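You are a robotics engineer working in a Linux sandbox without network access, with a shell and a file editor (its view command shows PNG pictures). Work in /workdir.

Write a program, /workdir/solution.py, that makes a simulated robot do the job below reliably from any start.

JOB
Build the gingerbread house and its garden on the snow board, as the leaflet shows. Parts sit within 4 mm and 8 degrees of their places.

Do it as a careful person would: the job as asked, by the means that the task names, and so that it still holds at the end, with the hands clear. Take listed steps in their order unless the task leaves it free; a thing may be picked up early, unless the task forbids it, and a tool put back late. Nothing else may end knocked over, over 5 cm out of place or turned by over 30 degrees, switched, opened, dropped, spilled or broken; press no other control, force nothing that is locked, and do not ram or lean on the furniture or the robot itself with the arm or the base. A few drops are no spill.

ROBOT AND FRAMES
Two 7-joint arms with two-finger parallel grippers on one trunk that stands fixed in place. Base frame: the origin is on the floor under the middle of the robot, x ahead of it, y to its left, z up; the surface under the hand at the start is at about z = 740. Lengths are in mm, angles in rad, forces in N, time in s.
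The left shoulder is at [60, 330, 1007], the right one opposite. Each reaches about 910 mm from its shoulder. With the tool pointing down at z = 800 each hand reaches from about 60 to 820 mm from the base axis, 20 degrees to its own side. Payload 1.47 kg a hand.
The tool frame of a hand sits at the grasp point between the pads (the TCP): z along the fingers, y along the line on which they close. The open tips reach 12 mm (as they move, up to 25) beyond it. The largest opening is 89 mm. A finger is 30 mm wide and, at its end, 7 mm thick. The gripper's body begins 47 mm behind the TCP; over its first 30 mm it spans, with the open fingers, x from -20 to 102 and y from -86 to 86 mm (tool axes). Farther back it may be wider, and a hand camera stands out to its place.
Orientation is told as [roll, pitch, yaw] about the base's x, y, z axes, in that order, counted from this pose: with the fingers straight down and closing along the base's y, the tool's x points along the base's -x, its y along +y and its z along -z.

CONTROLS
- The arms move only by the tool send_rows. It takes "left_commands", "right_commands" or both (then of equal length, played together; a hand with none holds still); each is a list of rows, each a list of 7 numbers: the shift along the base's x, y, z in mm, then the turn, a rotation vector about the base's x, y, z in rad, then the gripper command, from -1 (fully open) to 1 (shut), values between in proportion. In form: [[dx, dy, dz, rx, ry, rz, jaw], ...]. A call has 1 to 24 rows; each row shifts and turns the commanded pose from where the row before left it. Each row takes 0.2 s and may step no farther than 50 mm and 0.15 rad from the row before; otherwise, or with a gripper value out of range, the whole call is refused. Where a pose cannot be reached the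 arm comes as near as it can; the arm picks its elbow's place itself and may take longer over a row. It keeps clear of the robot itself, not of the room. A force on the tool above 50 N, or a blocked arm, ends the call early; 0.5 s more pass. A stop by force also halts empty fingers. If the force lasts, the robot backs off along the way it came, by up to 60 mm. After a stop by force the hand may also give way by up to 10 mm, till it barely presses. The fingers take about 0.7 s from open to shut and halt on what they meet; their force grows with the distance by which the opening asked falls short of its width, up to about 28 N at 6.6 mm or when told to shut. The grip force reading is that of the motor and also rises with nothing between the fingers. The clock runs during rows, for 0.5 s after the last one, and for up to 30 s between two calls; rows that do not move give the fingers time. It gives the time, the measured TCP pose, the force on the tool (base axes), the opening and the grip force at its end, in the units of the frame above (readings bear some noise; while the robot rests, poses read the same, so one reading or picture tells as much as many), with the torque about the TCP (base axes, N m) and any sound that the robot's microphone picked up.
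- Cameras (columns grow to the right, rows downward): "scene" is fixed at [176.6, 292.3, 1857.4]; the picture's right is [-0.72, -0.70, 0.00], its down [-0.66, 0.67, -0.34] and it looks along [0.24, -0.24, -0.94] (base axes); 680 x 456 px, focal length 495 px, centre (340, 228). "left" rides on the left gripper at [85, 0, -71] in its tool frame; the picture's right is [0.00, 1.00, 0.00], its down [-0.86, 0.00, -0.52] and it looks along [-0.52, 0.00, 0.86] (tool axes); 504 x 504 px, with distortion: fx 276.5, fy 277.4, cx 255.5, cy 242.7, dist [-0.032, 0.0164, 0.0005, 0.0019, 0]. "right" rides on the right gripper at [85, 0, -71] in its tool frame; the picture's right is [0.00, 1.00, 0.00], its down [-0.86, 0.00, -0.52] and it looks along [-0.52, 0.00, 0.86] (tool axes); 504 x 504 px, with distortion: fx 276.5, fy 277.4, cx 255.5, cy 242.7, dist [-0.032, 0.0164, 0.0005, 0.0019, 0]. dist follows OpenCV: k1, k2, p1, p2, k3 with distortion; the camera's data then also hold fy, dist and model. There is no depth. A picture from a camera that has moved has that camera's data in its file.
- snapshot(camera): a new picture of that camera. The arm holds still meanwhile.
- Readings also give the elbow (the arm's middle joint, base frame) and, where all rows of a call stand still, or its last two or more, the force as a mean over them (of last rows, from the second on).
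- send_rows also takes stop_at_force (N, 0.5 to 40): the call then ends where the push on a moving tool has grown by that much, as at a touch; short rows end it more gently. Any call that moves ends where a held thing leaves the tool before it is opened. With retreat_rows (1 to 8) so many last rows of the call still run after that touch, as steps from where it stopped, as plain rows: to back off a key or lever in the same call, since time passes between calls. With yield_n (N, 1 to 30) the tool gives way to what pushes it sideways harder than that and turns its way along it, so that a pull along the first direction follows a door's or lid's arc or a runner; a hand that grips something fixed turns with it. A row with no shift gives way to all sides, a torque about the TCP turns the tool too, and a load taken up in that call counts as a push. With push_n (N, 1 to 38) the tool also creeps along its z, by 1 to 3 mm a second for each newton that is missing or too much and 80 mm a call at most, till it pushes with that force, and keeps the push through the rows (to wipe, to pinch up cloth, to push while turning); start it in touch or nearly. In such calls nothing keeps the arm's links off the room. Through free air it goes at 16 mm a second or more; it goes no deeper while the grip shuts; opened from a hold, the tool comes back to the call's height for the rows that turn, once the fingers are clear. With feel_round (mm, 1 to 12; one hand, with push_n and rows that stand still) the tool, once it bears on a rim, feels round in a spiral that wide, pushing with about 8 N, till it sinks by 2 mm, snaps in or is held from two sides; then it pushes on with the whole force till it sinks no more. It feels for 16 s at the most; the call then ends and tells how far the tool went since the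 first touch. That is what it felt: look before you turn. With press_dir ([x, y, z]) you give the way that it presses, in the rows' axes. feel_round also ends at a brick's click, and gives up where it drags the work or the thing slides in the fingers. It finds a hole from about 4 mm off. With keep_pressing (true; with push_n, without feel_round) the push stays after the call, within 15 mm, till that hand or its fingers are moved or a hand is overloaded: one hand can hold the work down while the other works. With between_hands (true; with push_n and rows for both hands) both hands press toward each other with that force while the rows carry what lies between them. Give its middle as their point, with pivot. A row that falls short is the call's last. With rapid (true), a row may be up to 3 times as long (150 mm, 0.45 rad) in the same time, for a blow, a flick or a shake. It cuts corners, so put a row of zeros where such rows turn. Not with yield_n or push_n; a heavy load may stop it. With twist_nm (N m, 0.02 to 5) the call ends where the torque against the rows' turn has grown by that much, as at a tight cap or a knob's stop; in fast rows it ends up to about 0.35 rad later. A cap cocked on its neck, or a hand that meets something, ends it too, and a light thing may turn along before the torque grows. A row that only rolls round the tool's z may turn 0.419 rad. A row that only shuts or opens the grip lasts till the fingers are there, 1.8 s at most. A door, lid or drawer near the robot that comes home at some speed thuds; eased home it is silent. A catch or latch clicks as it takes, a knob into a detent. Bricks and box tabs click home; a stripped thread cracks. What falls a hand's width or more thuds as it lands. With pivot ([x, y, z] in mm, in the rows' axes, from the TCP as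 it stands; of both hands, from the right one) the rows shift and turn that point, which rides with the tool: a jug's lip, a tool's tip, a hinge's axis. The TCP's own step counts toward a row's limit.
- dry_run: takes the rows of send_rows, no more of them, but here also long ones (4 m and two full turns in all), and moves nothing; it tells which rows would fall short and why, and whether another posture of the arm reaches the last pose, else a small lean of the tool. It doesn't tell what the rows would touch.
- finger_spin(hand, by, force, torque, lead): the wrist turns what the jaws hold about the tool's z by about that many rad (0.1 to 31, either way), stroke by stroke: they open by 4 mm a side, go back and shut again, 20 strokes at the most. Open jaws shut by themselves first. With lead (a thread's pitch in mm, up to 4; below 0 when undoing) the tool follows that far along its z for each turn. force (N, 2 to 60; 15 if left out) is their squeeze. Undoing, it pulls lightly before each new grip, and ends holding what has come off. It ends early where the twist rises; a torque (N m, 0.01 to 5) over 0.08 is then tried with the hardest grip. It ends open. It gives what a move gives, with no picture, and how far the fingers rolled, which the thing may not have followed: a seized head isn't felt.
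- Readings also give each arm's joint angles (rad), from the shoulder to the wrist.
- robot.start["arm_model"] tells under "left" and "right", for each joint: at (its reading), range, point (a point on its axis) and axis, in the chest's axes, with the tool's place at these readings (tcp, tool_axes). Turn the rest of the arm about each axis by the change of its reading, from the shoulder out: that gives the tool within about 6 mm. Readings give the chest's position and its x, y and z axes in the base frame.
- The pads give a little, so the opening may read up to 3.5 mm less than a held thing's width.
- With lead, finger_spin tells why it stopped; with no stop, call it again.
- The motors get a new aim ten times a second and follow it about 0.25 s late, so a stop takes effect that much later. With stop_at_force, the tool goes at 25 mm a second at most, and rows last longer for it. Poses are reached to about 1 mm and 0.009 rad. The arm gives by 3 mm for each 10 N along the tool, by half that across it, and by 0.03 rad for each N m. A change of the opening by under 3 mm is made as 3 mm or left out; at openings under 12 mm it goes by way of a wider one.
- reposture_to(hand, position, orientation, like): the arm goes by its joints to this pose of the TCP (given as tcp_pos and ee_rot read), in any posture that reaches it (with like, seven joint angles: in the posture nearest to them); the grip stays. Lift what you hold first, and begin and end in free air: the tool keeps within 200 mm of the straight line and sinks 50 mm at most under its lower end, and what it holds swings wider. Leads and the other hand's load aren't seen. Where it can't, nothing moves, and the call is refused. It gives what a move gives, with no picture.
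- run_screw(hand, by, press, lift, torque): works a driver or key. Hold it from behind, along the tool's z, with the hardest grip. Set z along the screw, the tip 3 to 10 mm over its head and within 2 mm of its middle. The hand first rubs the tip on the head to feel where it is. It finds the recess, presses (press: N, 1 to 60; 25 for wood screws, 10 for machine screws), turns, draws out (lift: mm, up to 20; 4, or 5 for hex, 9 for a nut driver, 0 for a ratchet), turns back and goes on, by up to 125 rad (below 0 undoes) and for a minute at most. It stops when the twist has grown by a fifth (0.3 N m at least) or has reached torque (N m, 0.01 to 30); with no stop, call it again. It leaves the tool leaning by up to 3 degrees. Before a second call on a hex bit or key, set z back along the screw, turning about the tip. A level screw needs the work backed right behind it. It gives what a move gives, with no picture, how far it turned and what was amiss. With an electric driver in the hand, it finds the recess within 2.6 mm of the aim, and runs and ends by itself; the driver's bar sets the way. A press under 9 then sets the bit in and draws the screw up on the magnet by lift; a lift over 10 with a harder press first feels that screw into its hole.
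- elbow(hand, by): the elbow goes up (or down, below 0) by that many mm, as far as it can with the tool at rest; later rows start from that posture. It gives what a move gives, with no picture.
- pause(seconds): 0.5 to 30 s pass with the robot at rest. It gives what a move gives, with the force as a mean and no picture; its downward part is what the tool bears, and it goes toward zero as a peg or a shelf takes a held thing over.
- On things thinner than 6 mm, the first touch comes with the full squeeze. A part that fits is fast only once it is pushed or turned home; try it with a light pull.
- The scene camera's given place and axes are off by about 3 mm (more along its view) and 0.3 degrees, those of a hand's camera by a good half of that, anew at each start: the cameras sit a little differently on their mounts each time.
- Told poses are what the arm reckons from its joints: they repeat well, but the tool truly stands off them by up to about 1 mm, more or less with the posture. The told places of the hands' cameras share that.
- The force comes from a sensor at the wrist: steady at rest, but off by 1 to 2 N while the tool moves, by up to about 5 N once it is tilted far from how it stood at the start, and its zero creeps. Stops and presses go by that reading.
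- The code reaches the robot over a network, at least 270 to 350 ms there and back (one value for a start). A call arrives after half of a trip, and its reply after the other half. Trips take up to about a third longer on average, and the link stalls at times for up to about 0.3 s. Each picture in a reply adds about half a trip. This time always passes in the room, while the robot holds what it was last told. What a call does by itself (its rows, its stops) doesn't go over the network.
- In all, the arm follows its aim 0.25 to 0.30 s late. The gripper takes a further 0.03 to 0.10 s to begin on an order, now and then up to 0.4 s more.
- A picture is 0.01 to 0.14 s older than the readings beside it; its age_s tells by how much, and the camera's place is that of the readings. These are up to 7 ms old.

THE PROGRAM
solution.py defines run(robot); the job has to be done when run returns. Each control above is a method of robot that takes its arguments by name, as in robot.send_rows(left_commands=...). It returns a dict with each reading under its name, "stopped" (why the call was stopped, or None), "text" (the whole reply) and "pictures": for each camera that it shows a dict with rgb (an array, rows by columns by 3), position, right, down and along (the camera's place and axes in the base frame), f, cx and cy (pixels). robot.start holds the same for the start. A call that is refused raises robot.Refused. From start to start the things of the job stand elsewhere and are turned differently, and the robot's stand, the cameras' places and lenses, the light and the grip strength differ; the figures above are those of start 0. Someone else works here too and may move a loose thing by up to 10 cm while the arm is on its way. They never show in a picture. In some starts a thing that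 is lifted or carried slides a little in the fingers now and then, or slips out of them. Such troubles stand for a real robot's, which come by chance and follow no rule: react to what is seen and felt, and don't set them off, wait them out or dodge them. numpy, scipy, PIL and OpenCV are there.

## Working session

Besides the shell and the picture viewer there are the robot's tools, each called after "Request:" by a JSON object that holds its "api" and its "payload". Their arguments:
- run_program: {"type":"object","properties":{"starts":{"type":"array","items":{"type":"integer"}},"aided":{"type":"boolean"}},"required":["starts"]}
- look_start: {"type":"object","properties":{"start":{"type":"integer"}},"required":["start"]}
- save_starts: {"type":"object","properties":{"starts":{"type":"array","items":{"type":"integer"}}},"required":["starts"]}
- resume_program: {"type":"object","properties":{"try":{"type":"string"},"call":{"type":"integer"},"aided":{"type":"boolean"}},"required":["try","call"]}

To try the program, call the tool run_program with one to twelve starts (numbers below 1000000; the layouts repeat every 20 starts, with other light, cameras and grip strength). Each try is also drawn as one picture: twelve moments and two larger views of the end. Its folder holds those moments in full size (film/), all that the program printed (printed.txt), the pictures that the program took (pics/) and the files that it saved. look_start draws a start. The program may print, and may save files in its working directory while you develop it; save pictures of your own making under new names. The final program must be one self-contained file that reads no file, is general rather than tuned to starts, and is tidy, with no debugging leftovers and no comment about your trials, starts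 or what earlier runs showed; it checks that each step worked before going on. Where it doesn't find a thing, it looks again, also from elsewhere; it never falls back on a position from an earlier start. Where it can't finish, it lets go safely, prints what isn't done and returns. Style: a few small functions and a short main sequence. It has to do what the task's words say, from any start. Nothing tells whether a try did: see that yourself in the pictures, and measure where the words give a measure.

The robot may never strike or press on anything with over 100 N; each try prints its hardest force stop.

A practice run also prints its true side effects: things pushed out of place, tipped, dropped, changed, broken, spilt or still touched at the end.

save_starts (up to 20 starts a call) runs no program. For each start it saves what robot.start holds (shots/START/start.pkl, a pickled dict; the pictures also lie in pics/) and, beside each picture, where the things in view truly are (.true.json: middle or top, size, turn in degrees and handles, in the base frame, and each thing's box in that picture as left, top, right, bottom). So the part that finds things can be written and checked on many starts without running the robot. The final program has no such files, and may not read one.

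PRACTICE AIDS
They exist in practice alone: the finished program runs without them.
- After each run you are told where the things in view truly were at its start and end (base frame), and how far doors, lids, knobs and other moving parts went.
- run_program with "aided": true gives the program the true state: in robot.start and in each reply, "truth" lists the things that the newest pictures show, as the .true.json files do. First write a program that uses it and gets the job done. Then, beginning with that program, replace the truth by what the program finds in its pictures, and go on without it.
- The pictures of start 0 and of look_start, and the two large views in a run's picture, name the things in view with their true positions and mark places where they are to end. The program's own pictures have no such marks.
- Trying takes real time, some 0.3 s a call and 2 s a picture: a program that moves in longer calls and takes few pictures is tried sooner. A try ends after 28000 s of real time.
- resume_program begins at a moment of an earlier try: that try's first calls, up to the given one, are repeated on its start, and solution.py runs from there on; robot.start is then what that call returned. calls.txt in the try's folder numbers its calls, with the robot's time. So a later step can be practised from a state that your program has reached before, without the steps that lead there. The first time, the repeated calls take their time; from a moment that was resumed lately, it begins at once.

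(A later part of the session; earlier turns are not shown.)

```bash
cd /workdir && cat src/c_arm.py src/d_things.py
```

```text
# ---------------------------------------------------------------- the arms

TRAVEL_Z, WRIST = 1040.0, 247.0
JAW_WIDTHS, JAW_COMMANDS = [0, 7.9, 22, 44.8, 66.8, 88.7], [0.975, 0.8, 0.5, 0, -0.5, -1]


class Failure(Exception):
    """A step did not work."""


class OutOfReach(Failure):
    """An arm could not get where it was sent."""


class Arm:
    """One arm with its hand and camera: what it reads, where it can reach, and its moves."""

    def __init__(self, robot, side):
        self.robot, self.side, self.sign = robot, side, 1 if side == "left" else -1
        start, model = robot.start, robot.start["arm_model"][side]
        chest, self.tool = at(*start["chest position"]), at(*model["tcp"])
        chest[:3, :3], self.tool[:3, :3] = np.transpose(start["chest axes"]), np.transpose(model["tool_axes"])
        self.tool = chest @ self.tool
        self.points, self.axes = carry(chest, model["point"]), model["axis"] @ chest[:3, :3].T
        self.zero, self.limits = np.array(model["at"]), np.transpose(model["range"])
        self.read(start)
        self.jaw, self.gains, self.trust = -1.0, 1.0, 0.0
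        self.mount = inv(self.pose) @ told_pose(start["pictures"][side])

    def read(self, reply):
        self.pose = at(*reply[self.side + "_tcp_pos"], *np.degrees(reply[self.side + "_ee_rot"])) @ DOWN
        self.joints = np.array(reply[self.side + "_joint angles"])
        self.width, self.pinch = reply[self.side + "_gripper_width"], reply[self.side + "_gripper_force"]
        self.reply = reply  # DEV

    @property
    def holds(self):
        return self.pinch > 1.2 and self.width > 3

    def force(self): return np.array(self.reply[self.side + "_contact_force"])  # DEV
    def calibrate(self, picture):
        self.gains = white_balance(picture["rgb"])
        mount, share = camera_mount(View(picture, self.gains, self.pose @ self.mount), self.pose)
        if share > self.trust:
            self.mount, self.trust = mount, share

    def look(self):
        self.read(self.robot.pause(seconds=0.5))
        picture = self.robot.snapshot(camera=self.side)["pictures"][self.side]
        if self.width > 88:
            self.calibrate(picture)
        view = View(picture, self.gains, self.pose @ self.mount)
        view.hand = hand_solid(self.width), self.pose
        view.pic, view.gains, view.width = STATE["pic"], self.gains, self.width  # DEV
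        return view

    def forward(self, joints):
        """The tool's pose at these joint angles, and how it moves with each of them."""
        pose, points, axes = np.eye(4), [], []
        for point, axis, angle in zip(self.points, self.axes, joints - self.zero):
            points.append(carry(pose, point))
            axes.append(pose[:3, :3] @ axis)
            turn = from_vector(np.r_[point, axis * angle])
            turn[:3, 3] -= turn[:3, :3] @ point
            pose = pose @ turn
        pose = pose @ self.tool
        return pose, np.c_[np.cross(axes, pose[:3, 3] - points), axes].T

    def posture(self, tool):
        """Joint angles that reach a pose with the elbow up, and their strain (infinite out of reach)."""
        x, y = (tool[:3, 3] - self.points[0])[:2]
        joints = np.array([np.arctan2(y, x) * self.axes[0, 2], 0.3, 0, 1.8, 0, 0.9, 0])
        scale, pull = np.array([0.005] * 3 + [1] * 3), np.array([0, 0, 2, 0, 1, 0, 0]) * 1e-3
        joints[6] = between(self.forward(joints)[0], tool)[5] * np.sign(self.forward(joints)[1][5, 6])
        for _ in range(30):
            pose, slopes = self.forward(joints)
            error, slopes = between(pose, tool) * scale, slopes * scale[:, None]
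            step = np.linalg.solve(slopes.T @ slopes + np.diag(pull + 2e-3), slopes.T @ error - pull * joints)
            joints += step / max(1, np.abs(step).max() / 0.5)
            if np.abs(step).max() < 0.004:
                break
        joints[6] = (joints[6] + np.pi) % (2 * np.pi) - np.pi
        margins = np.r_[joints - self.limits[0], self.limits[1] - joints, joints[3] - 0.75]
        if np.abs(error).max() > 0.012 or margins.min() < 0:
            return joints, np.inf
        awkward = joints[2] ** 2 + joints[4] ** 2 + joints[0] ** 2 + 5 * np.exp(-abs(joints[5]) / 0.2)
        across = -self.sign * carry(tool, [0, 0, -WRIST])[1]
        return joints, np.exp(-margins / 0.15).sum() + 0.1 * awkward + np.exp((across - 260) / 30)

    def ceiling(self, pose):
        """How high the tool can go over this place, turned as it is."""
        wrist = carry(pose, [0, 0, -WRIST]) - self.points[0]
        return pose[2, 3] - wrist[2] + np.sqrt(max(0.0, 615 ** 2 - (np.hypot(*wrist[:2]) - 76) ** 2))

    def viewpoint(self, spot, turn):
        """A place and heading from which the camera sees a spot aslant, turned that far from looking outward."""
        shoulder = self.points[0, :2]
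        x, y = spot - shoulder
        pose = at(*spot, TRAVEL_Z, yaw=np.degrees(np.arctan2(y, x)) + turn * self.sign) @ at(-110)
        reach = np.hypot(*(pose[:2, 3] - shoulder))
        pose[:2, 3] = shoulder + (pose[:2, 3] - shoulder) * np.clip(reach, 300, 580) / reach
        return pose

    def rows(self, path, step):
        rows = []
        for a, b in zip([self.pose, *path], path):
            change = between(a, b)
            count = int(np.ceil(max(np.linalg.norm(change[:3]) / step, np.linalg.norm(change[3:]) / 0.14, 1)))
            rows += [[*map(float, change / count), self.jaw]] * count
        return rows

    def send(self, rows, **options):
        """Plays rows; tells why they were stopped, if they were."""
        for first in range(0, len(rows), 24):
            reply = self.robot.send_rows(**{self.side + "_commands": rows[first:first + 24]}, **options)
            self.read(reply)
            if reply["stopped"]:
                return reply["stopped"]
            if "out of reach" in reply["text"]:
                raise OutOfReach(f"the {self.side} arm does not get there")

    def move(self, *path, step=45):
        stopped = self.send(self.rows(path, step) + [[0, 0, 0, 0, 0, 0, self.jaw]] * 2)
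        if stopped:
            raise Failure(stopped)
        gap, angle = apart(self.pose, path[-1])
        if gap > 5 or angle > 3:
            raise OutOfReach(f"the {self.side} arm fell short by {gap:.0f} mm and {angle:.0f} degrees")

    def feel(self, goal, step=5, force=2, **options):
        """Moves till the hand touches something; tells whether it did."""
        stopped = self.send(self.rows([goal], step), stop_at_force=force, **options)
        if stopped and "force" not in stopped:
            raise Failure(stopped)
        return bool(stopped)

    def set_width(self, *widths):
        for width in widths:
            self.jaw = float(np.interp(width, JAW_WIDTHS, JAW_COMMANDS))
            self.send([[0, 0, 0, 0, 0, 0, self.jaw]])

    def grip(self, width, force):
        """Closes on a thing of this width, no further than that force needs; tells whether it holds it."""
        for more in (0.8, 1.5, 2.2):
            self.set_width(width + 4, width - more - force / 4.2)
            log(f"   grip {more} width {self.width} force {self.pinch}")  # DEV
            if self.pinch > 0.7 * force:
                break
        return self.pinch > 0.4 * force and abs(self.width - width) < 4

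    def route(self, goal, joints):
        """A way up, across and down to a pose, along which the hand turns as the joints allow."""
        path, count = [], int(2 + min(16, np.abs(joints - self.joints).max() / 0.25))
        for s in np.linspace(0, 1, count):
            pose = self.forward(self.joints + s * (joints - self.joints))[0] if 0 < s < 1 else (goal if s else self.pose).copy()
            pose[:3, 3] = self.pose[:3, 3] + s * (goal - self.pose)[:3, 3]
            path.append(lifted(pose, max(0.0, min(TRAVEL_Z, self.ceiling(pose)) - pose[2, 3])))
        return [*path, goal]

    def travel(self, goal):
        """Goes to a pose over the things on the table, in another posture if need be."""
        if np.hypot(*(goal - self.pose)[:2, 3]) < 30 and apart(self.pose, goal)[1] < 20:
            return self.move(goal)
        joints = self.posture(goal)[0]
        path = self.route(goal, joints)
        legs = [[*map(float, between(a, b)), self.jaw] for a, b in zip([self.pose, *path], path)]
        with suppress(OutOfReach):
            if "fall short" not in self.robot.dry_run(**{self.side + "_commands": legs})["text"]:
                return self.move(*path)
            self.move(path[0])
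        log("   reposture:", self.joints, joints)  # DEV
        angles = Rotation.from_matrix((goal @ DOWN)[:3, :3]).as_euler("xyz")
        try:
            self.read(self.robot.reposture_to(hand=self.side, position=path[-2][:3, 3].tolist(),
                                              orientation=angles.tolist(), like=joints.tolist()))
        except self.robot.Refused as refusal:
            raise Failure(f"the {self.side} arm finds no way there") from refusal
        self.move(goal)

    def park(self):
        homes = [at(300, 520 * self.sign, 1100, yaw=yaw * self.sign) @ DOWN for yaw in range(70, 370, 30)]
        if apart(self.pose, homes[0])[0] > 20:
            self.travel(min(homes, key=lambda home: abs(self.posture(home)[0][6] - self.joints[6])))


# ---------------------------------------------------------------- the things of the job

# How far a thing may be from its known pose: mm along and degrees about three axes.
LOOSE, TUMBLED, CLOSE = [8, 8, 0.6, 0.2, 0.2, 5], [5, 5, 3, 4, 4, 5], [1.5, 1.5, 0.6, 0.2, 0.2, 0.6]
IN_SLOT, ON_BOARD, IN_HAND = [1, 0.7, 0.5, 1.5, 0.5, 0.5], [2, 2, 3, 3, 3, 3], [3, 0.1, 3, 1, 6, 2]
ROUGH = [3, 3, 1, 0.5, 0.5, 1]


# Where a plate can be held by its rim: first a span for the pads' corners, then some for their whole width.
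SPANS = {GABLE: [(73, at(z=92)), (73, at(z=102))],
         WALL: [(60, at(x, z=30, pitch=90)) for x in (0, 0, -24, 24)],
         DOOR: [(32, at(z=35)), (32, at(z=36)), (32, at(z=20)), (60, at(z=30, pitch=90))],
         LOWER_TREE: [(45, at(z=32)), (45, at(z=36)), (57.6, at(z=16)), (55, at(z=27.5, pitch=90))],
         UPPER_TREE: [(31, at(z=39.5)), (45, at(z=26)), (57.6, at(z=10)), (68, at(z=34, pitch=90))],
         FENCE: [(64, at(z=31)), (64, at(z=20)), (44, at(z=22, pitch=90))]}


class Thing:
    """A thing with its pose relative to its base: the board, a rack, an arm, or None for the table.

    signs holds, by colour, further points of it that help to tell it from other things.
    """

    def __init__(self, name, solids, local, base=None, **signs):
        self.name, self.solids, self.local, self.base, self.signs = name, solids, local, base, signs
        self.found, self.sway = base is not None, (0, 0)
        self.points = np.vstack([solid.points for solid in solids])

    @property
    def pose(self):
        return self.local if self.base is None else self.base.pose @ self.local

    @property
    def middle(self):
        return carry(self.pose, self.solids[0].middle)

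    @property
    def slack(self):
        return LOOSE

    def put(self, pose, base):
        self.base, self.local = base, pose if base is None else inv(base.pose) @ pose


class Part(Thing):
    """A thing to be built in.

    It may stand at any of goals on the board.  Unless that is in a slot or hole of the board, it
    goes in against its own z, by depth, if it is within play.  lying is its pose on the table, and
    freedom tells whether it can come to lie rolled and pitched.  grips can build it in, or at least stand
    it up at one of stands; turning_grips can only put it down anew.
    """

    def __init__(self, name, solids, local, base, goals, lying, grips, turning_grips=(),
                 depth=0, play=(2.5, 2.5), freedom=(1, 1), **signs):
        super().__init__(name, solids, local, base, **signs)
        self.goals, self.lying, self.depth, self.play, self.freedom = goals, lying, depth, play, freedom
        self.grips, self.turning_grips = grips, list(turning_grips)
        self.home, self.stands, self.grip = (base, local), [], None

    @property
    def slack(self):
        return TUMBLED if self.sway[0] and self.pose[2, :3] @ self.lying[2, :3] < 0.999 else LOOSE

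    def lose(self):
        """Forgets all but where it was last."""
        self.put(at(*self.middle[:2]) @ self.lying, None)
        self.found, self.sway = False, self.freedom


class Grip:
    """A way to hold a part: the opening, the force, the fingertips' pose in its frame, and how much less it is liked."""

    def __init__(self, width, force, tips, drawback=0.0):
        self.width, self.force, self.drawback = width, force, drawback
        self.tool = tips @ DOWN @ at(z=-fingertip(width))
        self.opening = max(28, width + 14)


class Seat:
    """A part's goal on a base, and the way into it.  Offsets count from the rim, where the part's tip enters.

    A plate goes into a slot with one corner ahead, a little inside of the slot's end on that side.
    """

    def __init__(self, part, base, goal):
        points = carry(goal, part.points)
        bottom = points[:, 2].min()
        self.base, self.goal, self.in_hole, self.misses = base, goal, base is not None and bottom < -5, []
        self.depth, self.play, self.side, self.lean = part.depth, part.play, 0, at()
        end = goal if part.depth else level(goal, goal[2, 3])
        self.doubt = 2 + 1.5 * np.array(part.play)
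        if self.in_hole:
            foot = points[points[:, 2] < bottom + 3]
            (x, y, _), half = (foot.min(0) + foot.max(0)) / 2, np.ptp(foot[:, 0]) / 2
            self.depth = -bottom
            if half < 5:
                self.play, self.doubt, end = (0.7, 0.7), (3.5, 2.2), level(goal, bottom)
                self.beside = 0, -np.copysign(11, goal[1, 1])
            else:
                self.play, self.doubt, self.beside, self.side = (20, 0.6), (30, 2.8), (0, -8), 1 if x > -1 else -1
                self.lean = at(x=-3.5 * self.side, pitch=self.side * np.degrees(3 / half))
                end = at(x + self.side * half, y, bottom)
        self.tip, self.rim = inv(goal) @ end, end @ at(z=self.depth)

    def next_aim(self):
        """The likeliest offset of the opening, given where it was missed and how surely."""
        spots = np.mgrid[-8:8.1:0.25, -8:8.1:0.25].transpose(1, 2, 0)
        chance = (1 + ((spots / self.doubt) ** 2).sum(2)) ** -3

        def hits(aim):
            return np.exp(-(((spots - aim) / self.play) ** 4).sum(2))

        for *miss, certainty in self.misses:
            chance *= 1 - certainty * hits(miss)
        return spots.reshape(-1, 2)[cv2.filter2D(chance, -1, hits(0), borderType=cv2.BORDER_CONSTANT).argmax()]

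    def world(self, pose):
        return pose if self.base is None else self.base.pose @ pose

    def poses(self):
        """Where the hand needs room for this seat.  On the table the fingertips may arrive before the part."""
        return [self.world(self.goal), self.pose()] if self.base else [lifted(self.goal, 4)]

    def pose(self, x=0.0, y=0.0, z=0.0):
        return self.world(self.rim @ at(x, y, z) @ self.lean @ inv(self.tip))

    def offset(self, pose):
        return (inv(self.world(self.rim)) @ pose @ self.tip)[:3, 3] - self.lean[:3, 3]

    def shifted(self, pose, *shift):
        rim = self.world(self.rim)
        return rim @ at(*shift) @ inv(rim) @ pose


def face_grips(height):
    return [Grip(6, 18, at(z=height, pitch=lean, yaw=yaw), abs(lean) / 100)
            for yaw in (0, 180) for lean in (0, -20, 20, -32, 32, -45, 45, -60, 60)]


def edge_grips(width, force, out, leans):
    return [Grip(width, force, at(0, side * out * np.sign(lean), 17.5 + 15.7 * np.sin(np.radians(abs(lean))),
                                  pitch=lean, yaw=90 * side), 0.3 * rank)
            for side in (-1, 1) for rank, lean in enumerate(leans)]


def corner_grips(width, force, spot, inset, yaws, leans, drawback=1.5):
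    """Grips on a lying part, at a spot of it that lies inset from the pads' lowest corner."""
    return [Grip(width, force, spot @ at(pitch=lean, yaw=yaw) @ at(x=(inset - 15.7) * np.sign(lean), z=-inset),
                 drawback + abs(lean - leans[0]) / 50 + abs(np.sin(np.radians(yaw)))) for yaw in yaws for lean in leans]


def rim_grips(force, spans, yaws, leans):
    """Grips across a plate that does not stand, from either face; a span is a width and the place of its middle."""
    return [grip for width, spot in spans for face in both_ways(at()) for inset in (2.1, 6)
            for grip in corner_grips(width, force, face @ spot @ at(pitch=-90, yaw=-90), inset, yaws, leans, 2.6 - inset / 10)]


def both_ways(pose):
    return [pose, pose @ at(yaw=180)]


def parts_in_order(wall_rack, garden_rack):
    """The parts as the leaflet lists them; the board's x points right and its y to the back."""
    def racked(name, solid, rack, x, y, goal, grips, depth=0):
        force, (narrow, *wide) = min(16, grips[0].force), SPANS[solid]
        turning = rim_grips(force, [narrow], (0, 180), (35, -35)) + rim_grips(force, wide, (0, 180), [0])
        part = Part(name, [solid], at(x, y, -11), rack, both_ways(goal), at(z=TABLE_Z + 3, roll=90),
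                    grips + rim_grips(force, [narrow], [0], (52, 44)), turning + face_grips(28) * (solid is DOOR), depth)
        if solid is WALL:
            part.stands = [at(x, -82, 50, yaw=yaw) @ at(30, pitch=-90) for x in (-85, 85) for yaw in (0, 180)]
        return part

    def roof(side):
        goal = at(0, 23, 122.5, yaw=90 * side) @ at(roll=45) @ at(y=-47.5)
        grips = [Grip(18, 6.5, at(0, 4.5, 8.5, yaw=yaw), yaw % 180 / 60) for yaw in (0, 90, 180, 270)]
        return Part("roof panel", [ROOF, KNOB], at(z=TABLE_Z), None, [goal], at(z=TABLE_Z), grips,
                    depth=12, play=(1.2, 2.5), pink=KNOB.inside)

    def lollipop(colour, x):
        lying, hold = at(z=TABLE_Z + 11, pitch=78), (22, 17, at(pitch=-78), 6.6)
        part = Part(colour + " lollipop", [ball(colour), STICK], lying, None,
                    [at(x, -80, 32, yaw=yaw) for yaw in range(0, 360, 15)], lying, corner_grips(*hold, [0], (52, 43)),
                    corner_grips(*hold, (0, 25, -25, 180, 155, 205), (0, 20, -20)), freedom=(0, 1), white=STICK.inside)
        part.lose()
        return part

    rolls = [at(roll=roll, yaw=yaw) for roll in (0, 10, -10, 20, -20) for yaw in (0, 180)]
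    return [
        *(racked("gable", GABLE, wall_rack, 0, y, at(0, row, -12), face_grips(98)) for y, row in ((57, 68), (19, -22))),
        *(racked("side wall", WALL, wall_rack, 0, y, at(x, 23, 0, yaw=90), face_grips(34), 73)
          for y, x in ((-19, 43), (-57, -43))),
        racked("door", DOOR, garden_rack, -55, -20, at(0, -35, -12), edge_grips(32, 20, 8.5, (-25, -32, 40))),
        roof(-1), roof(1),
        Part("candy stick", [CANE], at(z=758), None, [at(0, 23, 131, yaw=90) @ turn for turn in rolls], at(z=TABLE_Z + 6),
             [Grip(12, 11, turn @ at(z=-3.5), abs(turn[2, 1])) for turn in rolls], freedom=(0, 1), rosy=CANE.inside),
        *(racked("lower tree", LOWER_TREE, garden_rack, 50, y, at(x, -22, -12), face_grips(26))
          for x, y in ((-113, -60), (113, -20))),
        *(racked("upper tree", UPPER_TREE, garden_rack, 50, y, at(x, -22, 1, yaw=90), face_grips(46), 42)
          for x, y in ((-113, 20), (113, 60))),
        *(racked("fence", FENCE, garden_rack, -55, y, at(x, -82, -12), edge_grips(64, 13, 0, (0, -8, -15, 35)))
          for x, y in ((-85, 20), (85, 60))),
        lollipop("red", -27), lollipop("yellow", 27)]
```

```bash
cd /workdir && sed -n 1,290p src/e_job.py
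```

```text
# ---------------------------------------------------------------- finding things

ALIKE = [{"chocolate"}, {"wood", "baked", "yellow", "not gold"}, {"white", "snow", "striped"}, {"green"},
         {"red", "pink", "rosy", "striped"}, {"printed", "ginger"}, {"printed", "wood", "baked"}]
HOVER = 70


class Scene:
    """Where the things are, as far as the pictures have shown."""

    def __init__(self):
        self.board = Thing("snow board", [BOARD, BOARD_SIDES], at(z=BOARD_Z))
        racks = [Thing("wall rack", [WALL_RACK], at(z=RACK_Z)), Thing("garden rack", [GARDEN_RACK], at(z=RACK_Z))]
        self.leaflet = Thing("leaflet", [LEAFLET], at(z=TABLE_Z), printed=DRAWINGS,
                             blue=[(x, -12, 0) for x in range(-220, 221, 10)])
        self.parts = parts_in_order(*racks)
        self.bases, self.table = [self.board, *racks], False
        self.things = [*self.bases, self.leaflet, *self.parts]

    def known(self, but=None):
        return [t for t in self.things if t is not but and (t.base if isinstance(t.base, Thing) else t).found]

    def group(self, thing):
        """A thing, and if it is a rack, what stands in it."""
        return [thing, *(p for p in self.parts if p.base is thing is not self.board)]

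    def outlines(self, view, thing):
        """A thing's outlines, without what the hand and other parts hide or may be taken for."""
        def in_front(other):
            rays = carry(other.pose, other.solids[0].inside) - view.pose[:3, 3]
            lengths, ray = np.linalg.norm(rays, axis=1), thing.middle - view.pose[:3, 3]
            return lengths[np.argmax(rays @ ray / lengths)] < np.linalg.norm(ray)

        parts = [t for t in self.known(but=thing) if isinstance(t, Part) and (
            not isinstance(thing, Part) or in_front(t) or t.solids[0].colour == thing.solids[0].colour)]
        hidden = view.hidden_by([view.hand, *((s, t.pose) for t in parts for s in t.solids)])
        floor = BOARD_Z + 1 if isinstance(thing, Part) and thing.base else 0.0
        return [outline(view, solid, thing.pose, hidden, floor) for solid in thing.solids]

    def trial(self, views, thing, pose, slack, rounds=1):
        """Fits a thing near a pose; gives the share of its outline that shows, and the better pose."""
        before, held = thing.local, isinstance(thing.base, Arm)
        for _ in range(rounds):
            thing.put(pose, thing.base)
            frame = thing.base.pose @ at(z=15) if held else level(pose, pose[2, 3])
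            outlines = [o for view in views for t in self.group(thing) for o in self.outlines(view, t)]
            motion, share = fit(outlines, frame, slack, squash=0.03 * held)
            pose = motion @ pose
        thing.local = before
        return share, pose

    def confirm(self, view, thing, slack, least=0.45, variants=(at(),)):
        """Measures a thing near where it should be, or near variants of that; tells whether the picture shows it."""
        share, pose = best(self.trial([view], thing, thing.pose @ variant, slack) for variant in variants)
        log(f"   fit {thing.name} d {vec(inv(thing.pose) @ pose)} share {share:.2f} n {fit.total}", error(thing, pose) if isinstance(thing, Part) else "")  # DEV
        record(view, thing, pose)  # DEV
        if share > least:
            thing.put(pose, thing.base)
        return share > least

    def check_hold(self, view, part):
        """Measures how a roof panel hangs in the hand; the other parts are guided by touch."""
        if part.solids[0] is ROOF:
            for drops in ((0, 5, 10), (0,)):
                self.confirm(view, part, IN_HAND, variants=[at(z=-drop) for drop in drops])

    def check_foot(self, view, part, seat):
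        """Measures where the foot of a part that can swing in the fingers stands; gives how far it was off."""
        rim, foot = seat.world(seat.rim), part.pose @ seat.tip
        reach = 12 if seat.misses else 3
        shifts = np.mgrid[0:1, -reach:reach:0.2, 0:1] if seat.side else np.mgrid[-20:20:0.2, -5:5:0.2, 0:1]
        shifts, hidden = shifts.reshape(3, -1).T @ rim[:3, :3].T, view.hidden_by([(OPENINGS, self.board.pose)])
        shift, clarity = foot_shift(view, part.solids[-1], part.pose, foot, shifts, hidden)
        log(f"   foot {(rim[:3, :3].T @ shift).round(1)} {clarity:.2f}")  # DEV
        uv = foot_shift.uv  # DEV
        if not seat.side:
            shift = shift - foot_shift(view, HOLE, rim, rim, shifts[np.linalg.norm(shifts, axis=1) < 5], 0 * hidden)[0]
            log(f"   less hole {(rim[:3, :3].T @ shift).round(1)}")  # DEV
            uv = np.r_[uv, foot_shift.uv]  # DEV
        record(view, part, part.pose, uv)  # DEV
        if clarity < 0.2:
            return 0.0 if seat.side else np.inf
        lever = (part.pose @ part.grip.tool @ at(z=fingertip(part.grip.width)))[2, 3] - foot[2, 3] + 18
        turn = from_vector(np.r_[foot[:3, 3] + shift, np.cross(shift, [0, 0, 1 / lever])])
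        part.put(turn @ at(*-foot[:3, 3]) @ part.pose, part.base)
        return np.linalg.norm(shift)

    def marks(self, thing, plan):
        """Points of a thing and of what stands on it by colour, and points of the table around it."""
        marks = {}
        for t in self.group(thing):
            for colour, points in [(t.solids[0].colour, t.solids[0].inside), *t.signs.items()]:
                marks.setdefault(colour, []).extend(carry(t.pose, points))
        margin = carry(thing.pose, thing.points)[:, None, :2] + circle(8 if any(thing.sway) else 14, sides=8)
        ring = cv2.convexHull(np.float32(margin.reshape(-1, 2)))[:, 0]
        marks.setdefault("blue", Solid("blue", slab([ring], TABLE_Z + 6, TABLE_Z + 6), spacing=1).points)
        return {colour: carry(inv(plan), np.random.default_rng(0).permutation(points)[:70]) for colour, points in marks.items()}

    def chances(self, view, thing, colours):
        """Where a view shows edges and these colours, other than on known things; those may stand in for the blue table."""
        def cover(things):
            return view.hidden_by([(s, t.pose) for t in things for s in t.solids])

        known, hand, maps = self.known(but=thing), view.hidden_by([view.hand]), {}
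        for colour in reversed(colours):
            alike = [t for t in known if t is self.leaflet or any({colour, s.colour} <= kind for kind in ALIKE for s in t.solids)]
            maps[colour] = view.maps[colour] * (1 - (0.45 if all(thing.sway) else 0.75) * cover(alike))
        maps["blue"] = np.maximum(view.maps["blue"], cover(known) * (0.9 - view.maps[colour] * (1 - cover(alike))))
        drawn = hand.copy()
        for t in known:
            for u, v in view.project(carry(t.pose, t.points)).clip(-9, 999).round().astype(int):
                cv2.circle(drawn, (u, v), 2, 1.0, -1)
        maps = {colour: np.where(hand > 0, np.float32(0.1), m) for colour, m in maps.items()}
        return maps | {"edges": edge_map(view.rgb) * (1 - 0.8 * drawn[..., None])}

    def find(self, views, thing, near, radius, seats=()):
        """Searches pictures for a thing that is loose or in one of the seats; tells whether it was found.

        Board and racks are rather shifted than turned.
        """
        steady, before, thing.found = thing.found and not isinstance(thing, Part), thing.local, False
        dump_find(self, views, thing, near, radius)  # DEV
        start = thing.local = thing.lying if any(thing.sway) else before
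        plan = at(*carry(start, thing.points).mean(0))
        body = np.hstack([solid.edges for solid in thing.solids])[:, ::1 + len(thing.points) // 150] @ start[:3, :3].T
        body[0], marks = body[0] + (start - plan)[:3, 3], self.marks(thing, plan)
        seats = [(base, local) for base, local in seats if base]
        search = Search(views, [self.chances(view, thing, marks) for view in views], marks, plan[2, 3],
                        body, relief(self.known(but=thing)), thing.sway)

        def judge(local, doubt, base=None):
            thing.base, thing.local = base, local
            slack = IN_SLOT if base else thing.slack
            pose = self.trial(views, thing, thing.pose, slack, rounds=2)[1]
            shares = np.array([self.trial([view], thing, pose, np.minimum(slack, ROUGH))[:1] for view in views])
            place = place_of(pose @ inv(start) @ plan)[None]
            doubt *= (1.15 if slack is TUMBLED else 1) * (2 if steady and apart(before, pose)[1] > 45 else 1)
            doubt *= 1 + bool(seats) * 0.5 * np.hypot(*(place[0, :2] - near)) / radius
            score = search.pooled(place, search.likeness(place) ** 2 * shares * search.sharpness(place))[0] / doubt
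            log(f"   find {thing.name} {base and base.name} {vec(pose)} like {search.likeness(place)[:, 0].round(2)} sharp {search.sharpness(place)[:, 0].round(2)} shares {shares[:, 0].round(2)} -> {score:.2f}", error(thing, pose) if isinstance(thing, Part) else "", level=2)  # DEV
            return score, pose, base

        thing.found = True
        hints = [place_of(base.pose @ local @ at(-pitch / 4, 0, abs(pitch) / 4, roll, pitch) @ inv(start) @ plan)
                 for base, local in seats if all(thing.sway) for roll in (-20, 0, 20) for pitch in (-70, -45, -20, 0, 20, 45, 70)]
        places = search.run(near, radius, hints)
        results = [judge(at(*place) @ inv(plan) @ start, doubt) for place, doubt in places]
        thing.local = best(results)[1]
        turns = [at(*thing.middle) @ at(yaw=yaw) @ at(*-thing.middle) @ thing.pose for yaw in (90, 180, 270)]
        results += [judge(turn, 1.0) for turn in (turns if thing.slack is LOOSE else turns[1:2])]
        results += [judge(local, 0.85, base) for base, local in seats]
        score, pose, base = best(results)
        thing.found = score > 0.16
        thing.put(*((pose, base) if thing.found else (before, None)))
        log(f"   found {thing.name} {base and base.name} {vec(pose)} {score:.2f}", error(thing, pose) if isinstance(thing, Part) else "")  # DEV
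        return thing.found

    def is_built(self, part):
        gaps = [(np.linalg.norm(carry(goal, part.solids[0].middle) - carry(part.local, part.solids[0].middle)),
                 apart(goal, part.local)[1]) for goal in part.goals]
        return part.base is self.board and any(gap < 5.5 and angle < 8 for gap, angle in gaps)

    def obstacles(self, part):
        """The relief of the other things, with a wall at the table's edge."""
        return np.where(self.table, relief(self.known(but=part)), np.float32(100))

    def way_out(self, part):
        """The shift that takes a part away from the other things."""
        crowd, points = cv2.GaussianBlur(self.obstacles(part), (0, 0), 8), carry(part.pose, part.points)
        shifts = [at(*shift) for shift in circle(70)]
        return min(shifts, key=lambda shift: sum(sample(crowd, cells(points + k * shift[:3, 3])).sum() for k in (0.3, 0.6, 1)))

    def free_spots(self, part):
        """A few places on the table, near to a part, with room to lay it down."""
        room = 2 * cv2.distanceTransform(np.uint8(self.obstacles(part) < 1), cv2.DIST_L2, 5)
        spots, chosen = np.mgrid[300:641:20, -440:441:20].reshape(2, -1).T, []
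        merit = np.minimum(sample(room, cells(spots)), np.ptp(part.points, axis=0).max() / 2 + 60)
        merit -= np.hypot(*(spots - part.middle[:2]).T) / 30
        for _ in range(3):
            chosen.append(spots[merit.argmax()])
            merit[np.hypot(*(spots - chosen[-1]).T) < 110] = -np.inf
        return chosen

    def clearance(self, tool, width, way, but):
        """The least gap between a hand and the things around it, at a pose and on its way up from there."""
        boxes = hand_boxes(width)
        corners = carry(tool, boxes[:, CORNERS])
        heights = (corners[..., 2] - TABLE_Z - sample(relief(self.bases), cells(corners))).min(1)
        if heights.min() < -1:
            return 0.0
        points = np.vstack([carry(t.pose, np.r_[s.points[::2], s.inside[::2]]) for t in self.known(but) for s in t.solids])
        points = points[(np.linalg.norm(points - tool[:3, 3], axis=1) < 330) & (points[:, 2] > corners[..., 2].min() + 1.2)]
        points = np.vstack([carry(inv(way(tool, height)), points) for height in (0, 25, 50)])
        outside = np.maximum(boxes[:, None, :3] - points, points - boxes[:, None, 3:])
        return np.linalg.norm(outside.clip(0), axis=2).min(initial=heights[4:].min() - 10)


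def best(results):
    return max(results, key=lambda result: result[0])


# ---------------------------------------------------------------- building

class Builder:
    """Carries the parts to the board."""

    def __init__(self, robot):
        self.arms, self.scene = [Arm(robot, "left"), Arm(robot, "right")], Scene()
        self.turns = cycle([30, 150, 270, 70, 190, 310, 110, 230, 350])

    def use(self, arm):
        for other in self.arms:
            if other is not arm:
                other.park()

    def overview(self, arm, pose):
        self.use(arm)
        if all(part.base is not arm for part in self.scene.parts):
            arm.set_width(89)
        arm.travel(pose @ DOWN)
        return arm.look()

    def survey(self):
        """Finds what is missing on the table, from further places if need be."""
        for x, y in ((375, 170), (500, 330), (300, 100)):
            views = [self.overview(arm, at(x, y * arm.sign, 1180, yaw=12 * arm.sign)) for arm in self.arms[::-1]]
            self.scene.table |= table_in(views)
            for thing in self.scene.things:
                if not thing.found:
                    self.scene.find(views, thing, (520, 0), 650)
            if all(thing.found for thing in self.scene.things):
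                break

    def look_around(self, part):
        """Searches for a part from three sides of where it was last; tells whether it was found."""
        spot, scene = part.middle[:2], self.scene
        arm = self.arms[int(spot[1] < 0)]
        views = [self.overview(arm, arm.viewpoint(spot, next(self.turns))) for _ in range(3)]
        part.lose()
        for base in scene.bases:
            if np.hypot(*(base.middle[:2] - spot)) < 200:
                scene.confirm(views[0], base, LOOSE)
        return scene.find(views, part, spot, 250, [(scene.board, part.goals[0]), part.home])

    def recover(self, part):
        """Searches for a part that is not where it should be; tells whether it was found."""
        for _ in range(2):
            if self.look_around(part):
                return True
            self.survey()
        return self.look_around(part)

    def in_sight(self, part):
        """Searches for the board and a part, unless their places are known; tells whether they now are."""
        if not self.scene.board.found:
            self.survey()
        return self.scene.board.found and ((part.base or part).found or self.recover(part))

    def cost(self, arm, part, grip, *poses, opening=8, way=lifted):
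        """How awkward it is to have a part in this grip at these poses, to open further there, and to come from above."""
        tools = [pose @ grip.tool for pose in poses]
        if tools[0][2, 2] > -0.45:
            return np.inf
        strain = arm.posture(tools[0])[1] + arm.posture(lifted(tools[-1], HOVER))[1]
        gap = min(self.scene.clearance(tool, grip.width + opening, way, part) for tool in tools) if strain < np.inf else 0
        return strain + np.exp(-gap / 3) if gap > 1 else np.inf

    def plan(self, part, source, grips, seats):
        """The cost, arm, grip and seat that suit both ends of a part's way best."""
        options = [(np.inf, None, None, None)]
        for arm in self.arms:
            for grip in grips:
                taking = self.cost(arm, part, grip, source, opening=14, way=withdrawn) + grip.drawback
                if taking < min(option[0] for option in options):
                    options += [(taking + self.cost(arm, part, grip, *seat.poses()), arm, grip, seat) for seat in seats]
        return min(options, key=lambda option: option[0])

    def locate(self, arm, thing):
        """Measures a loose thing from where the hand is, searching for it if need be; gives the view if it stayed."""
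        expected, view, scene = thing.pose, arm.look(), self.scene
        if isinstance(thing, Part):
            seen = scene.confirm(view, thing, thing.slack, 0.35 if all(thing.sway) else 0.45 if any(thing.sway) else 0.65)
        else:
            seen = scene.confirm(view, thing, CLOSE, 0.7) or scene.confirm(view, thing, LOOSE)
        if not seen and any(thing.sway):
            raise Failure("it is not in its place")
        if seen or scene.find([view], thing, thing.middle[:2], 130):
            return view if max(apart(expected, thing.pose)) < 15 else None
```

```bash
cd /workdir && sed -n 291,600p src/e_job.py; cat src/f_dev.py
```

```text
        self.survey()
        if not thing.found:
            raise Failure(f"the {thing.name} is not to be seen")

    def drag(self, part):
        """Draws a part into the open, with the shut fingers pressed on it."""
        solid, goal = part.solids[0], self.scene.way_out(part) @ part.pose
        spots = carry(part.pose, 0.5 * (solid.middle + solid.points[::len(solid.points) // 12]))
        touches = [Grip(0, 0, inv(part.pose) @ at(*spot, yaw=yaw)) for spot in spots for yaw in range(0, 360, 45)]
        _, arm, touch, _ = self.plan(part, lifted(part.pose, 4), touches, [Seat(part, None, goal)])
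        if arm is not None:
            self.use(arm)
            arm.set_width(0)
            arm.travel(lifted(part.pose @ touch.tool, 40))
            if arm.feel(lifted(part.pose @ touch.tool, -15), step=1, force=2):
                arm.send(arm.rows([goal @ inv(part.pose) @ arm.pose], 4), push_n=3)
            log("   drag", arm.side, vec(part.pose @ touch.tool), vec(arm.pose), arm.force())  # DEV
            arm.move(lifted(arm.pose, HOVER))

    def approach(self, part, grips, seats):
        """Brings a hand over a part, till the part is seen where the hand expects it."""
        for _ in range(4):
            cost, arm, grip, seat = self.plan(part, part.pose, grips, seats)
            if arm is None or test_drag(part):  # DEV
                log("   NO GRIP", arm)  # DEV
                arm = None  # DEV
            if arm is None:
                if part.base is None:
                    self.drag(part)
                raise Failure("no grip reaches both its place and its goal")
            log(f"  plan {part.name}: {arm.side} cost {cost:.2f} grip {grips.index(grip)} goal {vec(seat.goal)}")  # DEV
            self.use(arm)
            arm.set_width(grip.opening)
            arm.travel(lifted(part.pose @ grip.tool, HOVER))
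            view = self.locate(arm, part.base or part)
            if view:
                leans = [at(roll=lean) for lean in ((0, -6, 6) if grip.width < 10 else [0])]
                if part.base and not self.scene.confirm(view, part, IN_SLOT, 0.35, leans):
                    raise Failure("it is not in its place")
                return arm, grip, seat
        raise Failure("it does not stay in place")

    def pick(self, arm, part, grip):
        tool = part.pose @ grip.tool
        arm.feel(withdrawn(tool, 45), step=10, force=5)
        if arm.feel(withdrawn(tool, 3), force=3):
            raise Failure("the fingers met something on the way down")
        arm.move(tool)
        if not arm.grip(grip.width, grip.force):
            raise Failure("the fingers missed it")
        if part.solids[0] is CANE:
            self.scene.things.append(Thing("candy stick's rest", [CANE_REST], level(part.pose, RACK_Z)))
            self.scene.things[-1].found = True
        part.base, part.local, part.grip = arm, inv(grip.tool), grip
        arm.move(lifted(arm.pose, 16), step=4)
        arm_drop(part)  # DEV

    def press(self, arm, part, pose, **options):
        """Moves a held part toward a pose, till it bears with a force that its grip can take."""
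        options = {"step": part.grip.force / 9, "force": 1 + part.grip.force / 4.5} | options
        arm.feel(pose @ inv(part.local), **options)
        if not arm.holds:
            raise Failure("it slipped out of the fingers")

    def touch(self, arm, part, seat, aim, depth):
        """Lowers a part gently till it stands, and gives its offset.  A stop above the rim is tried again."""
        for _ in range(3):
            before = seat.offset(part.pose)[2]
            self.press(arm, part, seat.pose(*aim, -depth), step=0.45, force=1.5, yield_n=1.2)
            offset = seat.offset(part.pose)
            log(f"   touch {aim} at {offset.round(1)} F {arm.force()}")  # DEV
            if offset[2] < 1 or before - offset[2] < 0.7:
                break
        return offset

    def back_off(self, arm, part, seat, height):
        arm.move(seat.shifted(arm.pose, 0, 0, height - seat.offset(part.pose)[2]), step=5)

    def hover(self, arm, part, seat):
        """Carries a part over its seat; tells whether the seat's base is seen there."""
        arm.travel(lifted(seat.pose() @ inv(part.local), HOVER))
        view = self.locate(arm, seat.base)
        log(f"   hand {part.name} pinch {arm.pinch} width {arm.width}", error(part))  # DEV
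        if view:
            self.scene.check_hold(view, part)
            arm.move(lifted(seat.pose() @ inv(part.local), 35))
        return bool(view)

    def gauge(self, arm, part, seat):
        """Sets a part down beside its hole, to learn where its foot is; tells whether the base has stayed."""
        self.press(arm, part, seat.pose(*seat.beside, 12), step=4, force=2)
        height, view = self.touch(arm, part, seat, seat.beside, 8)[2], arm.look()
        stayed = self.scene.confirm(view, seat.base, CLOSE)
        log(f"   gauge {seat.offset(part.pose).round(1)}", error(part))  # DEV
        part.put(lifted(part.pose, -seat.offset(part.pose)[2]), arm)
        swing = self.scene.check_foot(view, part, seat) if part.grip.width > 10 and seat.base is self.scene.board else 0
        if stayed and (height < -6 or swing > 10):
            raise Failure("it hangs askew in the fingers")
        return stayed

    def find_hole(self, arm, part, seat):
        """Dips a part's tip where the hole is likeliest, till it sinks in."""
        for _ in range(8):
            aim = seat.next_aim()
            arm.move(lifted(arm.pose, 3.5), seat.pose(*aim, 2.5) @ inv(part.local), step=4)
            x, y, z = self.touch(arm, part, seat, aim, 5)
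            if z < -2.5:
                return True
            part.put(lifted(part.pose, -np.clip(z, -0.4, 0.4)), arm)
            seat.misses.append((x, y, 0.85))
        return False

    def right_up(self, arm, part, seat):
        """Slides a plate's corner to the end of the slot, and turns the plate upright about it."""
        self.press(arm, part, seat.shifted(part.pose, 7.5 * seat.side, 0, 0.4), step=0.6, force=2.5)
        log(f"   slide {seat.offset(part.pose).round(1)} F {arm.force()}")  # DEV
        edge = at(*carry(part.pose @ seat.tip, [0, 0, 4]), yaw=heading(seat.base.pose))
        self.press(arm, part, edge @ at(z=-4) @ inv(seat.tip), step=1.2, yield_n=1.2)
        log(f"   upright {vec(inv(seat.world(seat.goal)) @ part.pose)} F {arm.force()}")  # DEV

    def push_home(self, arm, part, seat):
        """Pushes a part down, giving way to what guides it; tells whether it came to its goal."""
        short = seat.offset(part.pose)[2] + seat.depth
        for _ in range(3):
            self.press(arm, part, seat.shifted(part.pose, 0, 0, -short - 5), yield_n=1.2)
            before, short = short, seat.offset(part.pose)[2] + seat.depth
            log(f"   push {vec(inv(seat.world(seat.goal)) @ part.pose)} F {arm.force()}")  # DEV
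            if short < 1.5 or before - short < 1:
                break
        return short < max(4, 0.3 * seat.depth)

    def slot_in(self, arm, part, seat):
        if not (self.gauge(arm, part, seat) and self.find_hole(arm, part, seat)):
            return False
        if seat.side:
            self.right_up(arm, part, seat)
        return self.push_home(arm, part, seat)

    def lower_in(self, arm, part, seat):
        """Lowers a part onto those that guide it, and tries beside that where it stands on a rim."""
        self.press(arm, part, seat.pose(0, 0, 12), step=3, force=2)
        view = arm.look()
        if not self.scene.confirm(view, seat.base, CLOSE):
            return False
        self.scene.check_hold(view, part)
        for _ in range(8):
            aim, height = seat.next_aim(), seat.offset(part.pose)[2]
            self.press(arm, part, seat.pose(*aim, height), step=0.6, force=2)
            if height > 0:
                self.touch(arm, part, seat, aim, 1)
            log(f"   aim {aim} at {seat.offset(part.pose).round(1)}", error(part))  # DEV
            if self.push_home(arm, part, seat):
                return True
            seat.misses.append((*aim, 0.85))
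            self.back_off(arm, part, seat, seat.offset(part.pose)[2] + 3)
        return False

    def release(self, arm, part, base):
        part.put(part.pose, base)
        arm.set_width(arm.width + 9)
        arm.move(arm.pose @ at(z=-30) if part.solids[0] is ROOF else lifted(arm.pose, 30), step=10)
        arm.move(lifted(arm.pose, 40))

    def set_down(self, arm, part, seat):
        """Lays a held part on the table, or fits it into its seat."""
        if seat.base is None:
            arm.travel(lifted(seat.goal @ inv(part.local), 40))
            self.press(arm, part, lifted(seat.goal, 12), step=4, force=2)
            self.press(arm, part, lifted(seat.goal, -3), step=0.8, force=2)
            return self.release(arm, part, None)
        for _ in range(4):
            if self.hover(arm, part, seat):
                if (self.slot_in if seat.in_hole else self.lower_in)(arm, part, seat):
                    return self.release(arm, part, seat.base)
                self.back_off(arm, part, seat, 14)
                seat.misses = [(x, y, 0.7 * certainty) for x, y, certainty in seat.misses]
        raise Failure("it does not go in")

    def table_seats(self, part, stance):
        stance = at(*-carry(stance, part.solids[0].middle)[:2]) @ stance
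        return [Seat(part, None, at(*spot, yaw=yaw) @ stance)
                for spot in self.scene.free_spots(part) for yaw in range(0, 360, 45)]

    def put_back(self, arm, part, source):
        """Frees the hand of a part: into the slot that it came from, or else onto a free place of the table."""
        seats = [source] if source.base else self.table_seats(part, part.lying)
        cost, seat = min(((self.cost(arm, part, part.grip, *seat.poses()), seat) for seat in seats), key=lambda o: o[0])
        if cost < np.inf:
            self.set_down(arm, part, seat)

    def transfer(self, part, grips, seats):
        """Takes a part to one of the seats."""
        arm, grip, seat = self.approach(part, grips, seats)
        source = Seat(part, part.base, part.local)
        try:
            self.pick(arm, part, grip)
            self.set_down(arm, part, seat)
        except Failure as trouble:
            log("   FAIL transfer", trouble, arm.pinch, arm.width)  # DEV
            grip.drawback += 0.5
            if part.base is arm and arm.holds:
                with suppress(OutOfReach):
                    arm.move(lifted(arm.pose, 15), step=5)
                self.put_back(arm, part, source)
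            raise
        return arm, seat

    def check(self, part, arm, seat):
        """Looks whether a part has stayed where it was put."""
        part.local = seat.goal
        if seat.base:
            view = arm.look()
            self.scene.confirm(view, seat.base, CLOSE)
            if not self.scene.confirm(view, part, ON_BOARD, 0.3):
                part.lose()

    def stages(self, part):
        """Grips and seats for a part: first its goal, then places that are ever further from that."""
        grips, board = part.grips + part.turning_grips, self.scene.board
        yield part.grips, [Seat(part, board, goal) for goal in part.goals]
        if part.solids[0] in SPANS:
            steady = [grip for grip in grips if grip.width < 10 or part.solids[0] is not GABLE]
            yield steady, self.table_seats(part, at(z=TABLE_Z))
            yield part.grips, [Seat(part, board, stand) for stand in part.stands]
        yield grips, self.table_seats(part, part.lying)

    def next_stage(self, part):
        """The best stage that a part can be brought to, with those of its seats from which it goes on well."""
        later = []
        for grips, seats in self.stages(part):
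            if later:
                costs = [min(self.plan(part, seat.world(seat.goal), *stage)[0] for stage in later) for seat in seats]
                seats = [seat for seat, cost in zip(seats, costs) if cost < min(costs) + 1]
            if self.plan(part, part.pose, grips, seats)[0] < (np.inf if part.base else 5.5):
                break
            later.append((grips, seats[::1 + len(seats) // 12]))
        return grips, seats

    def build(self, part):
        """Builds a part in, beginning anew after a mishap; tells whether it is at its goal."""
        for _ in range(10):
            log(f"== {part.name}")  # DEV
            if STATE["t"] > config(self).get("cap", 2400): return False  # DEV
            try:
                if not self.in_sight(part):
                    return False
                if not self.scene.is_built(part):
                    self.check(part, *self.transfer(part, *self.next_stage(part)))
            except Failure as trouble:
                print(f"Trouble with the {part.name}: {trouble}")
                log("   FAIL", trouble, error(part))  # DEV
                self.let_go(part)
            if self.scene.is_built(part):
                return True
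        return False

    def let_go(self, part):
        """Sets a part down right where it is, if a hand still holds it, and takes the hands up."""
        for arm in self.arms:
            with suppress(Failure):
                if part.base is arm and arm.holds:
                    arm.feel(lifted(arm.pose, TABLE_Z - arm.pose[2, 3]), step=3)
            with suppress(Failure):
                if arm.pose[2, 3] < 1000:
                    arm.set_width(arm.width + 9)
                    arm.feel(lifted(arm.pose, 70), force=10)
        part.lose()


def run(robot):
    robot = Logged(robot)  # DEV
    builder = Builder(robot)
    builder.survey()
    roofs = [p for p in builder.scene.parts if p.solids[0] is ROOF]
    if (roofs[0].middle[1] > roofs[1].middle[1]) != (builder.scene.board.pose[1, 0] < 0):
        roofs[0].goals, roofs[1].goals = roofs[1].goals, roofs[0].goals
    for index, part in enumerate(builder.scene.parts):
        if not wanted(builder, index): continue  # DEV
        if not builder.build(part):
            print("Not built in:", ", ".join(p.name for p in builder.scene.parts[index:]))
            if give_up(builder, part): continue  # DEV
            break
    for arm in builder.arms:
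        with suppress(Failure):
            arm.park()
    finish(robot, builder)  # DEV


# DEV-BEGIN
import os, pickle, warnings
warnings.simplefilter("ignore")
np.set_printoptions(precision=2, suppress=True, linewidth=200)
STATE = {"t": 0.0, "pic": 0, "calls": 0, "truth": {}, "records": []}
LOG = open("log.txt", "w") if os.environ.get("NOLOG") is None else None
LOG2 = open("log2.txt", "w") if LOG else None
def log(*a, level=1):
    if LOG or os.environ.get("NOLOG") != "0": print(f"[{STATE['t']:6.1f} c{STATE['calls']} p{STATE['pic']}]", *a, file=LOG if level == 1 else LOG2, flush=True)
def vec(p):
    return np.r_[p[:3, 3], Rotation.from_matrix(p[:3, :3]).as_euler("xyz", degrees=True)].round(1)
class Logged:
    def __init__(s, robot): s.robot, s.start, s.Refused = robot, robot.start, robot.Refused
    def __getattr__(s, name):
        def call(**kw):
            STATE["calls"] += 1
            if name == "send_rows" and STATE.get("drop") is not None:
                key = [k for k in kw if k.endswith("commands")][0]; rows = kw[key]; n = min(STATE["drop"], len(rows) - 1); STATE["drop"] = None
                wide = float(np.interp(STATE["dropw"] + 12, JAW_WIDTHS, JAW_COMMANDS))
                getattr(s.robot, name)(**{key: rows[:n - 1] + [[*r[:6], wide] for r in rows[n - 1:n + 2]]})
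                r = s.robot.send_rows(**{key: [[0, 0, 0, 0, 0, 0, rows[0][6]]] * 3}); r["stopped"] = f"test drop in row {n} of {len(rows)}"
            else: r = getattr(s.robot, name)(**kw)
            STATE["t"] = r.get("t", STATE["t"])
            if name == "snapshot":
                STATE["pic"] += 1
                if r.get("truth"): STATE["truth"] = r["truth"]
            if r["stopped"] and "as much as was asked" not in r["stopped"]: log("   STOP", name, r["stopped"])
            extra = [l for l in r["text"].split("\n") if l and not l.startswith(("t:", "left_", "right_", "chest", "stopped", "every row", "left joints allow", "right joints allow"))]
            if extra and name not in ("snapshot", "dry_run"): log("   TEXT", [e[:200] for e in extra])
            return r
        return call
def truth(robot): return [(t["name"], t["centre"], t["yaw"], t["tilt"]) for t in STATE["truth"]]
def dots(view):
    out = [np.zeros((0, 3), np.float32)]
    for colour, uv, n in fit.outlines:
        o, c = edge_offsets(view, colour, uv, n, 2)
        out.append(np.c_[uv, c & (np.abs(o) < 1)].astype(np.float32))
    return np.vstack(out)
BOARDS = {0: (415.0, 99.0), 1: (426.0, -66.0), 2: (407.0, 52.0), 3: (506.0, -10.0), 4: (467.0, 92.0), 5: (483.0, 38.0), 6: (510.0, -63.0), 7: (431.0, 6.0), 8: (449.0, 100.0), 9: (525.0, -2.0), 10: (453.0, 2.0), 11: (377.0, 68.0), 12: (424.0, 61.0), 13: (471.0, 8.0), 14: (516.0, 88.0), 15: (479.0, 57.0), 16: (385.0, 15.0), 17: (464.0, 63.0), 18: (555.0, 96.0), 19: (396.0, 40.0)}
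GARDEN=[4,8,9,10,11,12,13]
CONFIG = {}
def config(builder):
    if "cfg" not in STATE:
        b = builder.scene.board.pose[:2, 3]; key = min(BOARDS, key=lambda k: np.hypot(*(b - BOARDS[k])))
        STATE["cfg"], STATE["parts"] = CONFIG.get(key, {}), builder.scene.parts; STATE["rng"] = np.random.default_rng(int(b[0] * 1000)); log("layout", key, STATE["cfg"])
    return STATE["cfg"]
def wanted(builder, index): return index in config(builder).get("only", range(16))
def give_up(builder, part):
    log("GIVE UP", part.name)
    if not part.found: builder.scene.things.remove(part)
    return bool(config(builder))
def test_drag(part):
    index = STATE["parts"].index(part)
    if index in STATE["cfg"].get("drag", []) and part.base is None and any(part.sway):
        STATE["cfg"]["drag"].remove(index); return True
def arm_drop(part):
    index = STATE["parts"].index(part)
    if index in STATE["cfg"].get("drop", []):
        STATE["cfg"]["drop"].remove(index); STATE["drop"] = int(STATE["rng"].choice([3, 4, 4, 5, 5, 6, 7])); STATE["dropw"] = part.grip.width
def dump_find(scene, views, thing, near, radius):
    if not LOG: return
    STATE.setdefault("finds", []).append(dict(index=scene.things.index(thing), near=near, radius=radius, truth=STATE["truth"],
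        things=[(t.name, t.pose, scene.things.index(t.base) if isinstance(t.base, Thing) else None, t.found, t.sway) for t in scene.things],
        views=[(v.pic, v.gains, v.pose, v.width, v.hand[1]) for v in views]))
    pickle.dump(STATE["finds"], open("finds.pkl", "wb"))
def record(view, thing, pose, uv=None):
    STATE["records"].append(dict(pic=STATE["pic"], name=thing.name, prior=thing.pose, pose=pose, view=view.pose, tool=view.hand[1], dots=dots(view) if uv is None else np.c_[uv, np.ones(len(uv))], foot=uv is not None))
    if LOG: pickle.dump(STATE["records"], open("records.pkl", "wb"))
TRUE_NAME = {"gable": "gable wall", "door": "chocolate door panel", "fence": "biscuit fence", "lower tree": "lower tree piece", "upper tree": "upper tree piece"}
def error(part, pose=None):
    pose = part.pose if pose is None else pose
    name = TRUE_NAME.get(part.name, TRUE_NAME.get(part.name.split()[-1], part.name))
    pts = np.vstack([s.points for s in part.solids]); mid = carry(pose, (pts.min(0) + pts.max(0)) / 2)
    ts = [t for t in STATE["truth"] if t["name"] == name]
    if not ts: return "true: -"
    t = min(ts, key=lambda t: np.linalg.norm(t["centre"] - mid))
    return f"true: {(pose[:3, :3].T @ (t['centre'] - mid)).round(1)} yaw {(t['yaw'] - heading(pose) + 90) % 180 - 90:.0f} tilt {t['tilt']}/{np.degrees(np.arccos(pose[2, 2])):.0f}"
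def finish(robot, builder):
    robot.snapshot(camera="scene")
    log("END", truth(robot))
    pickle.dump(STATE["truth"], open("end.pkl", "wb"))
    print(" \n" * 1200)
# DEV-END
```

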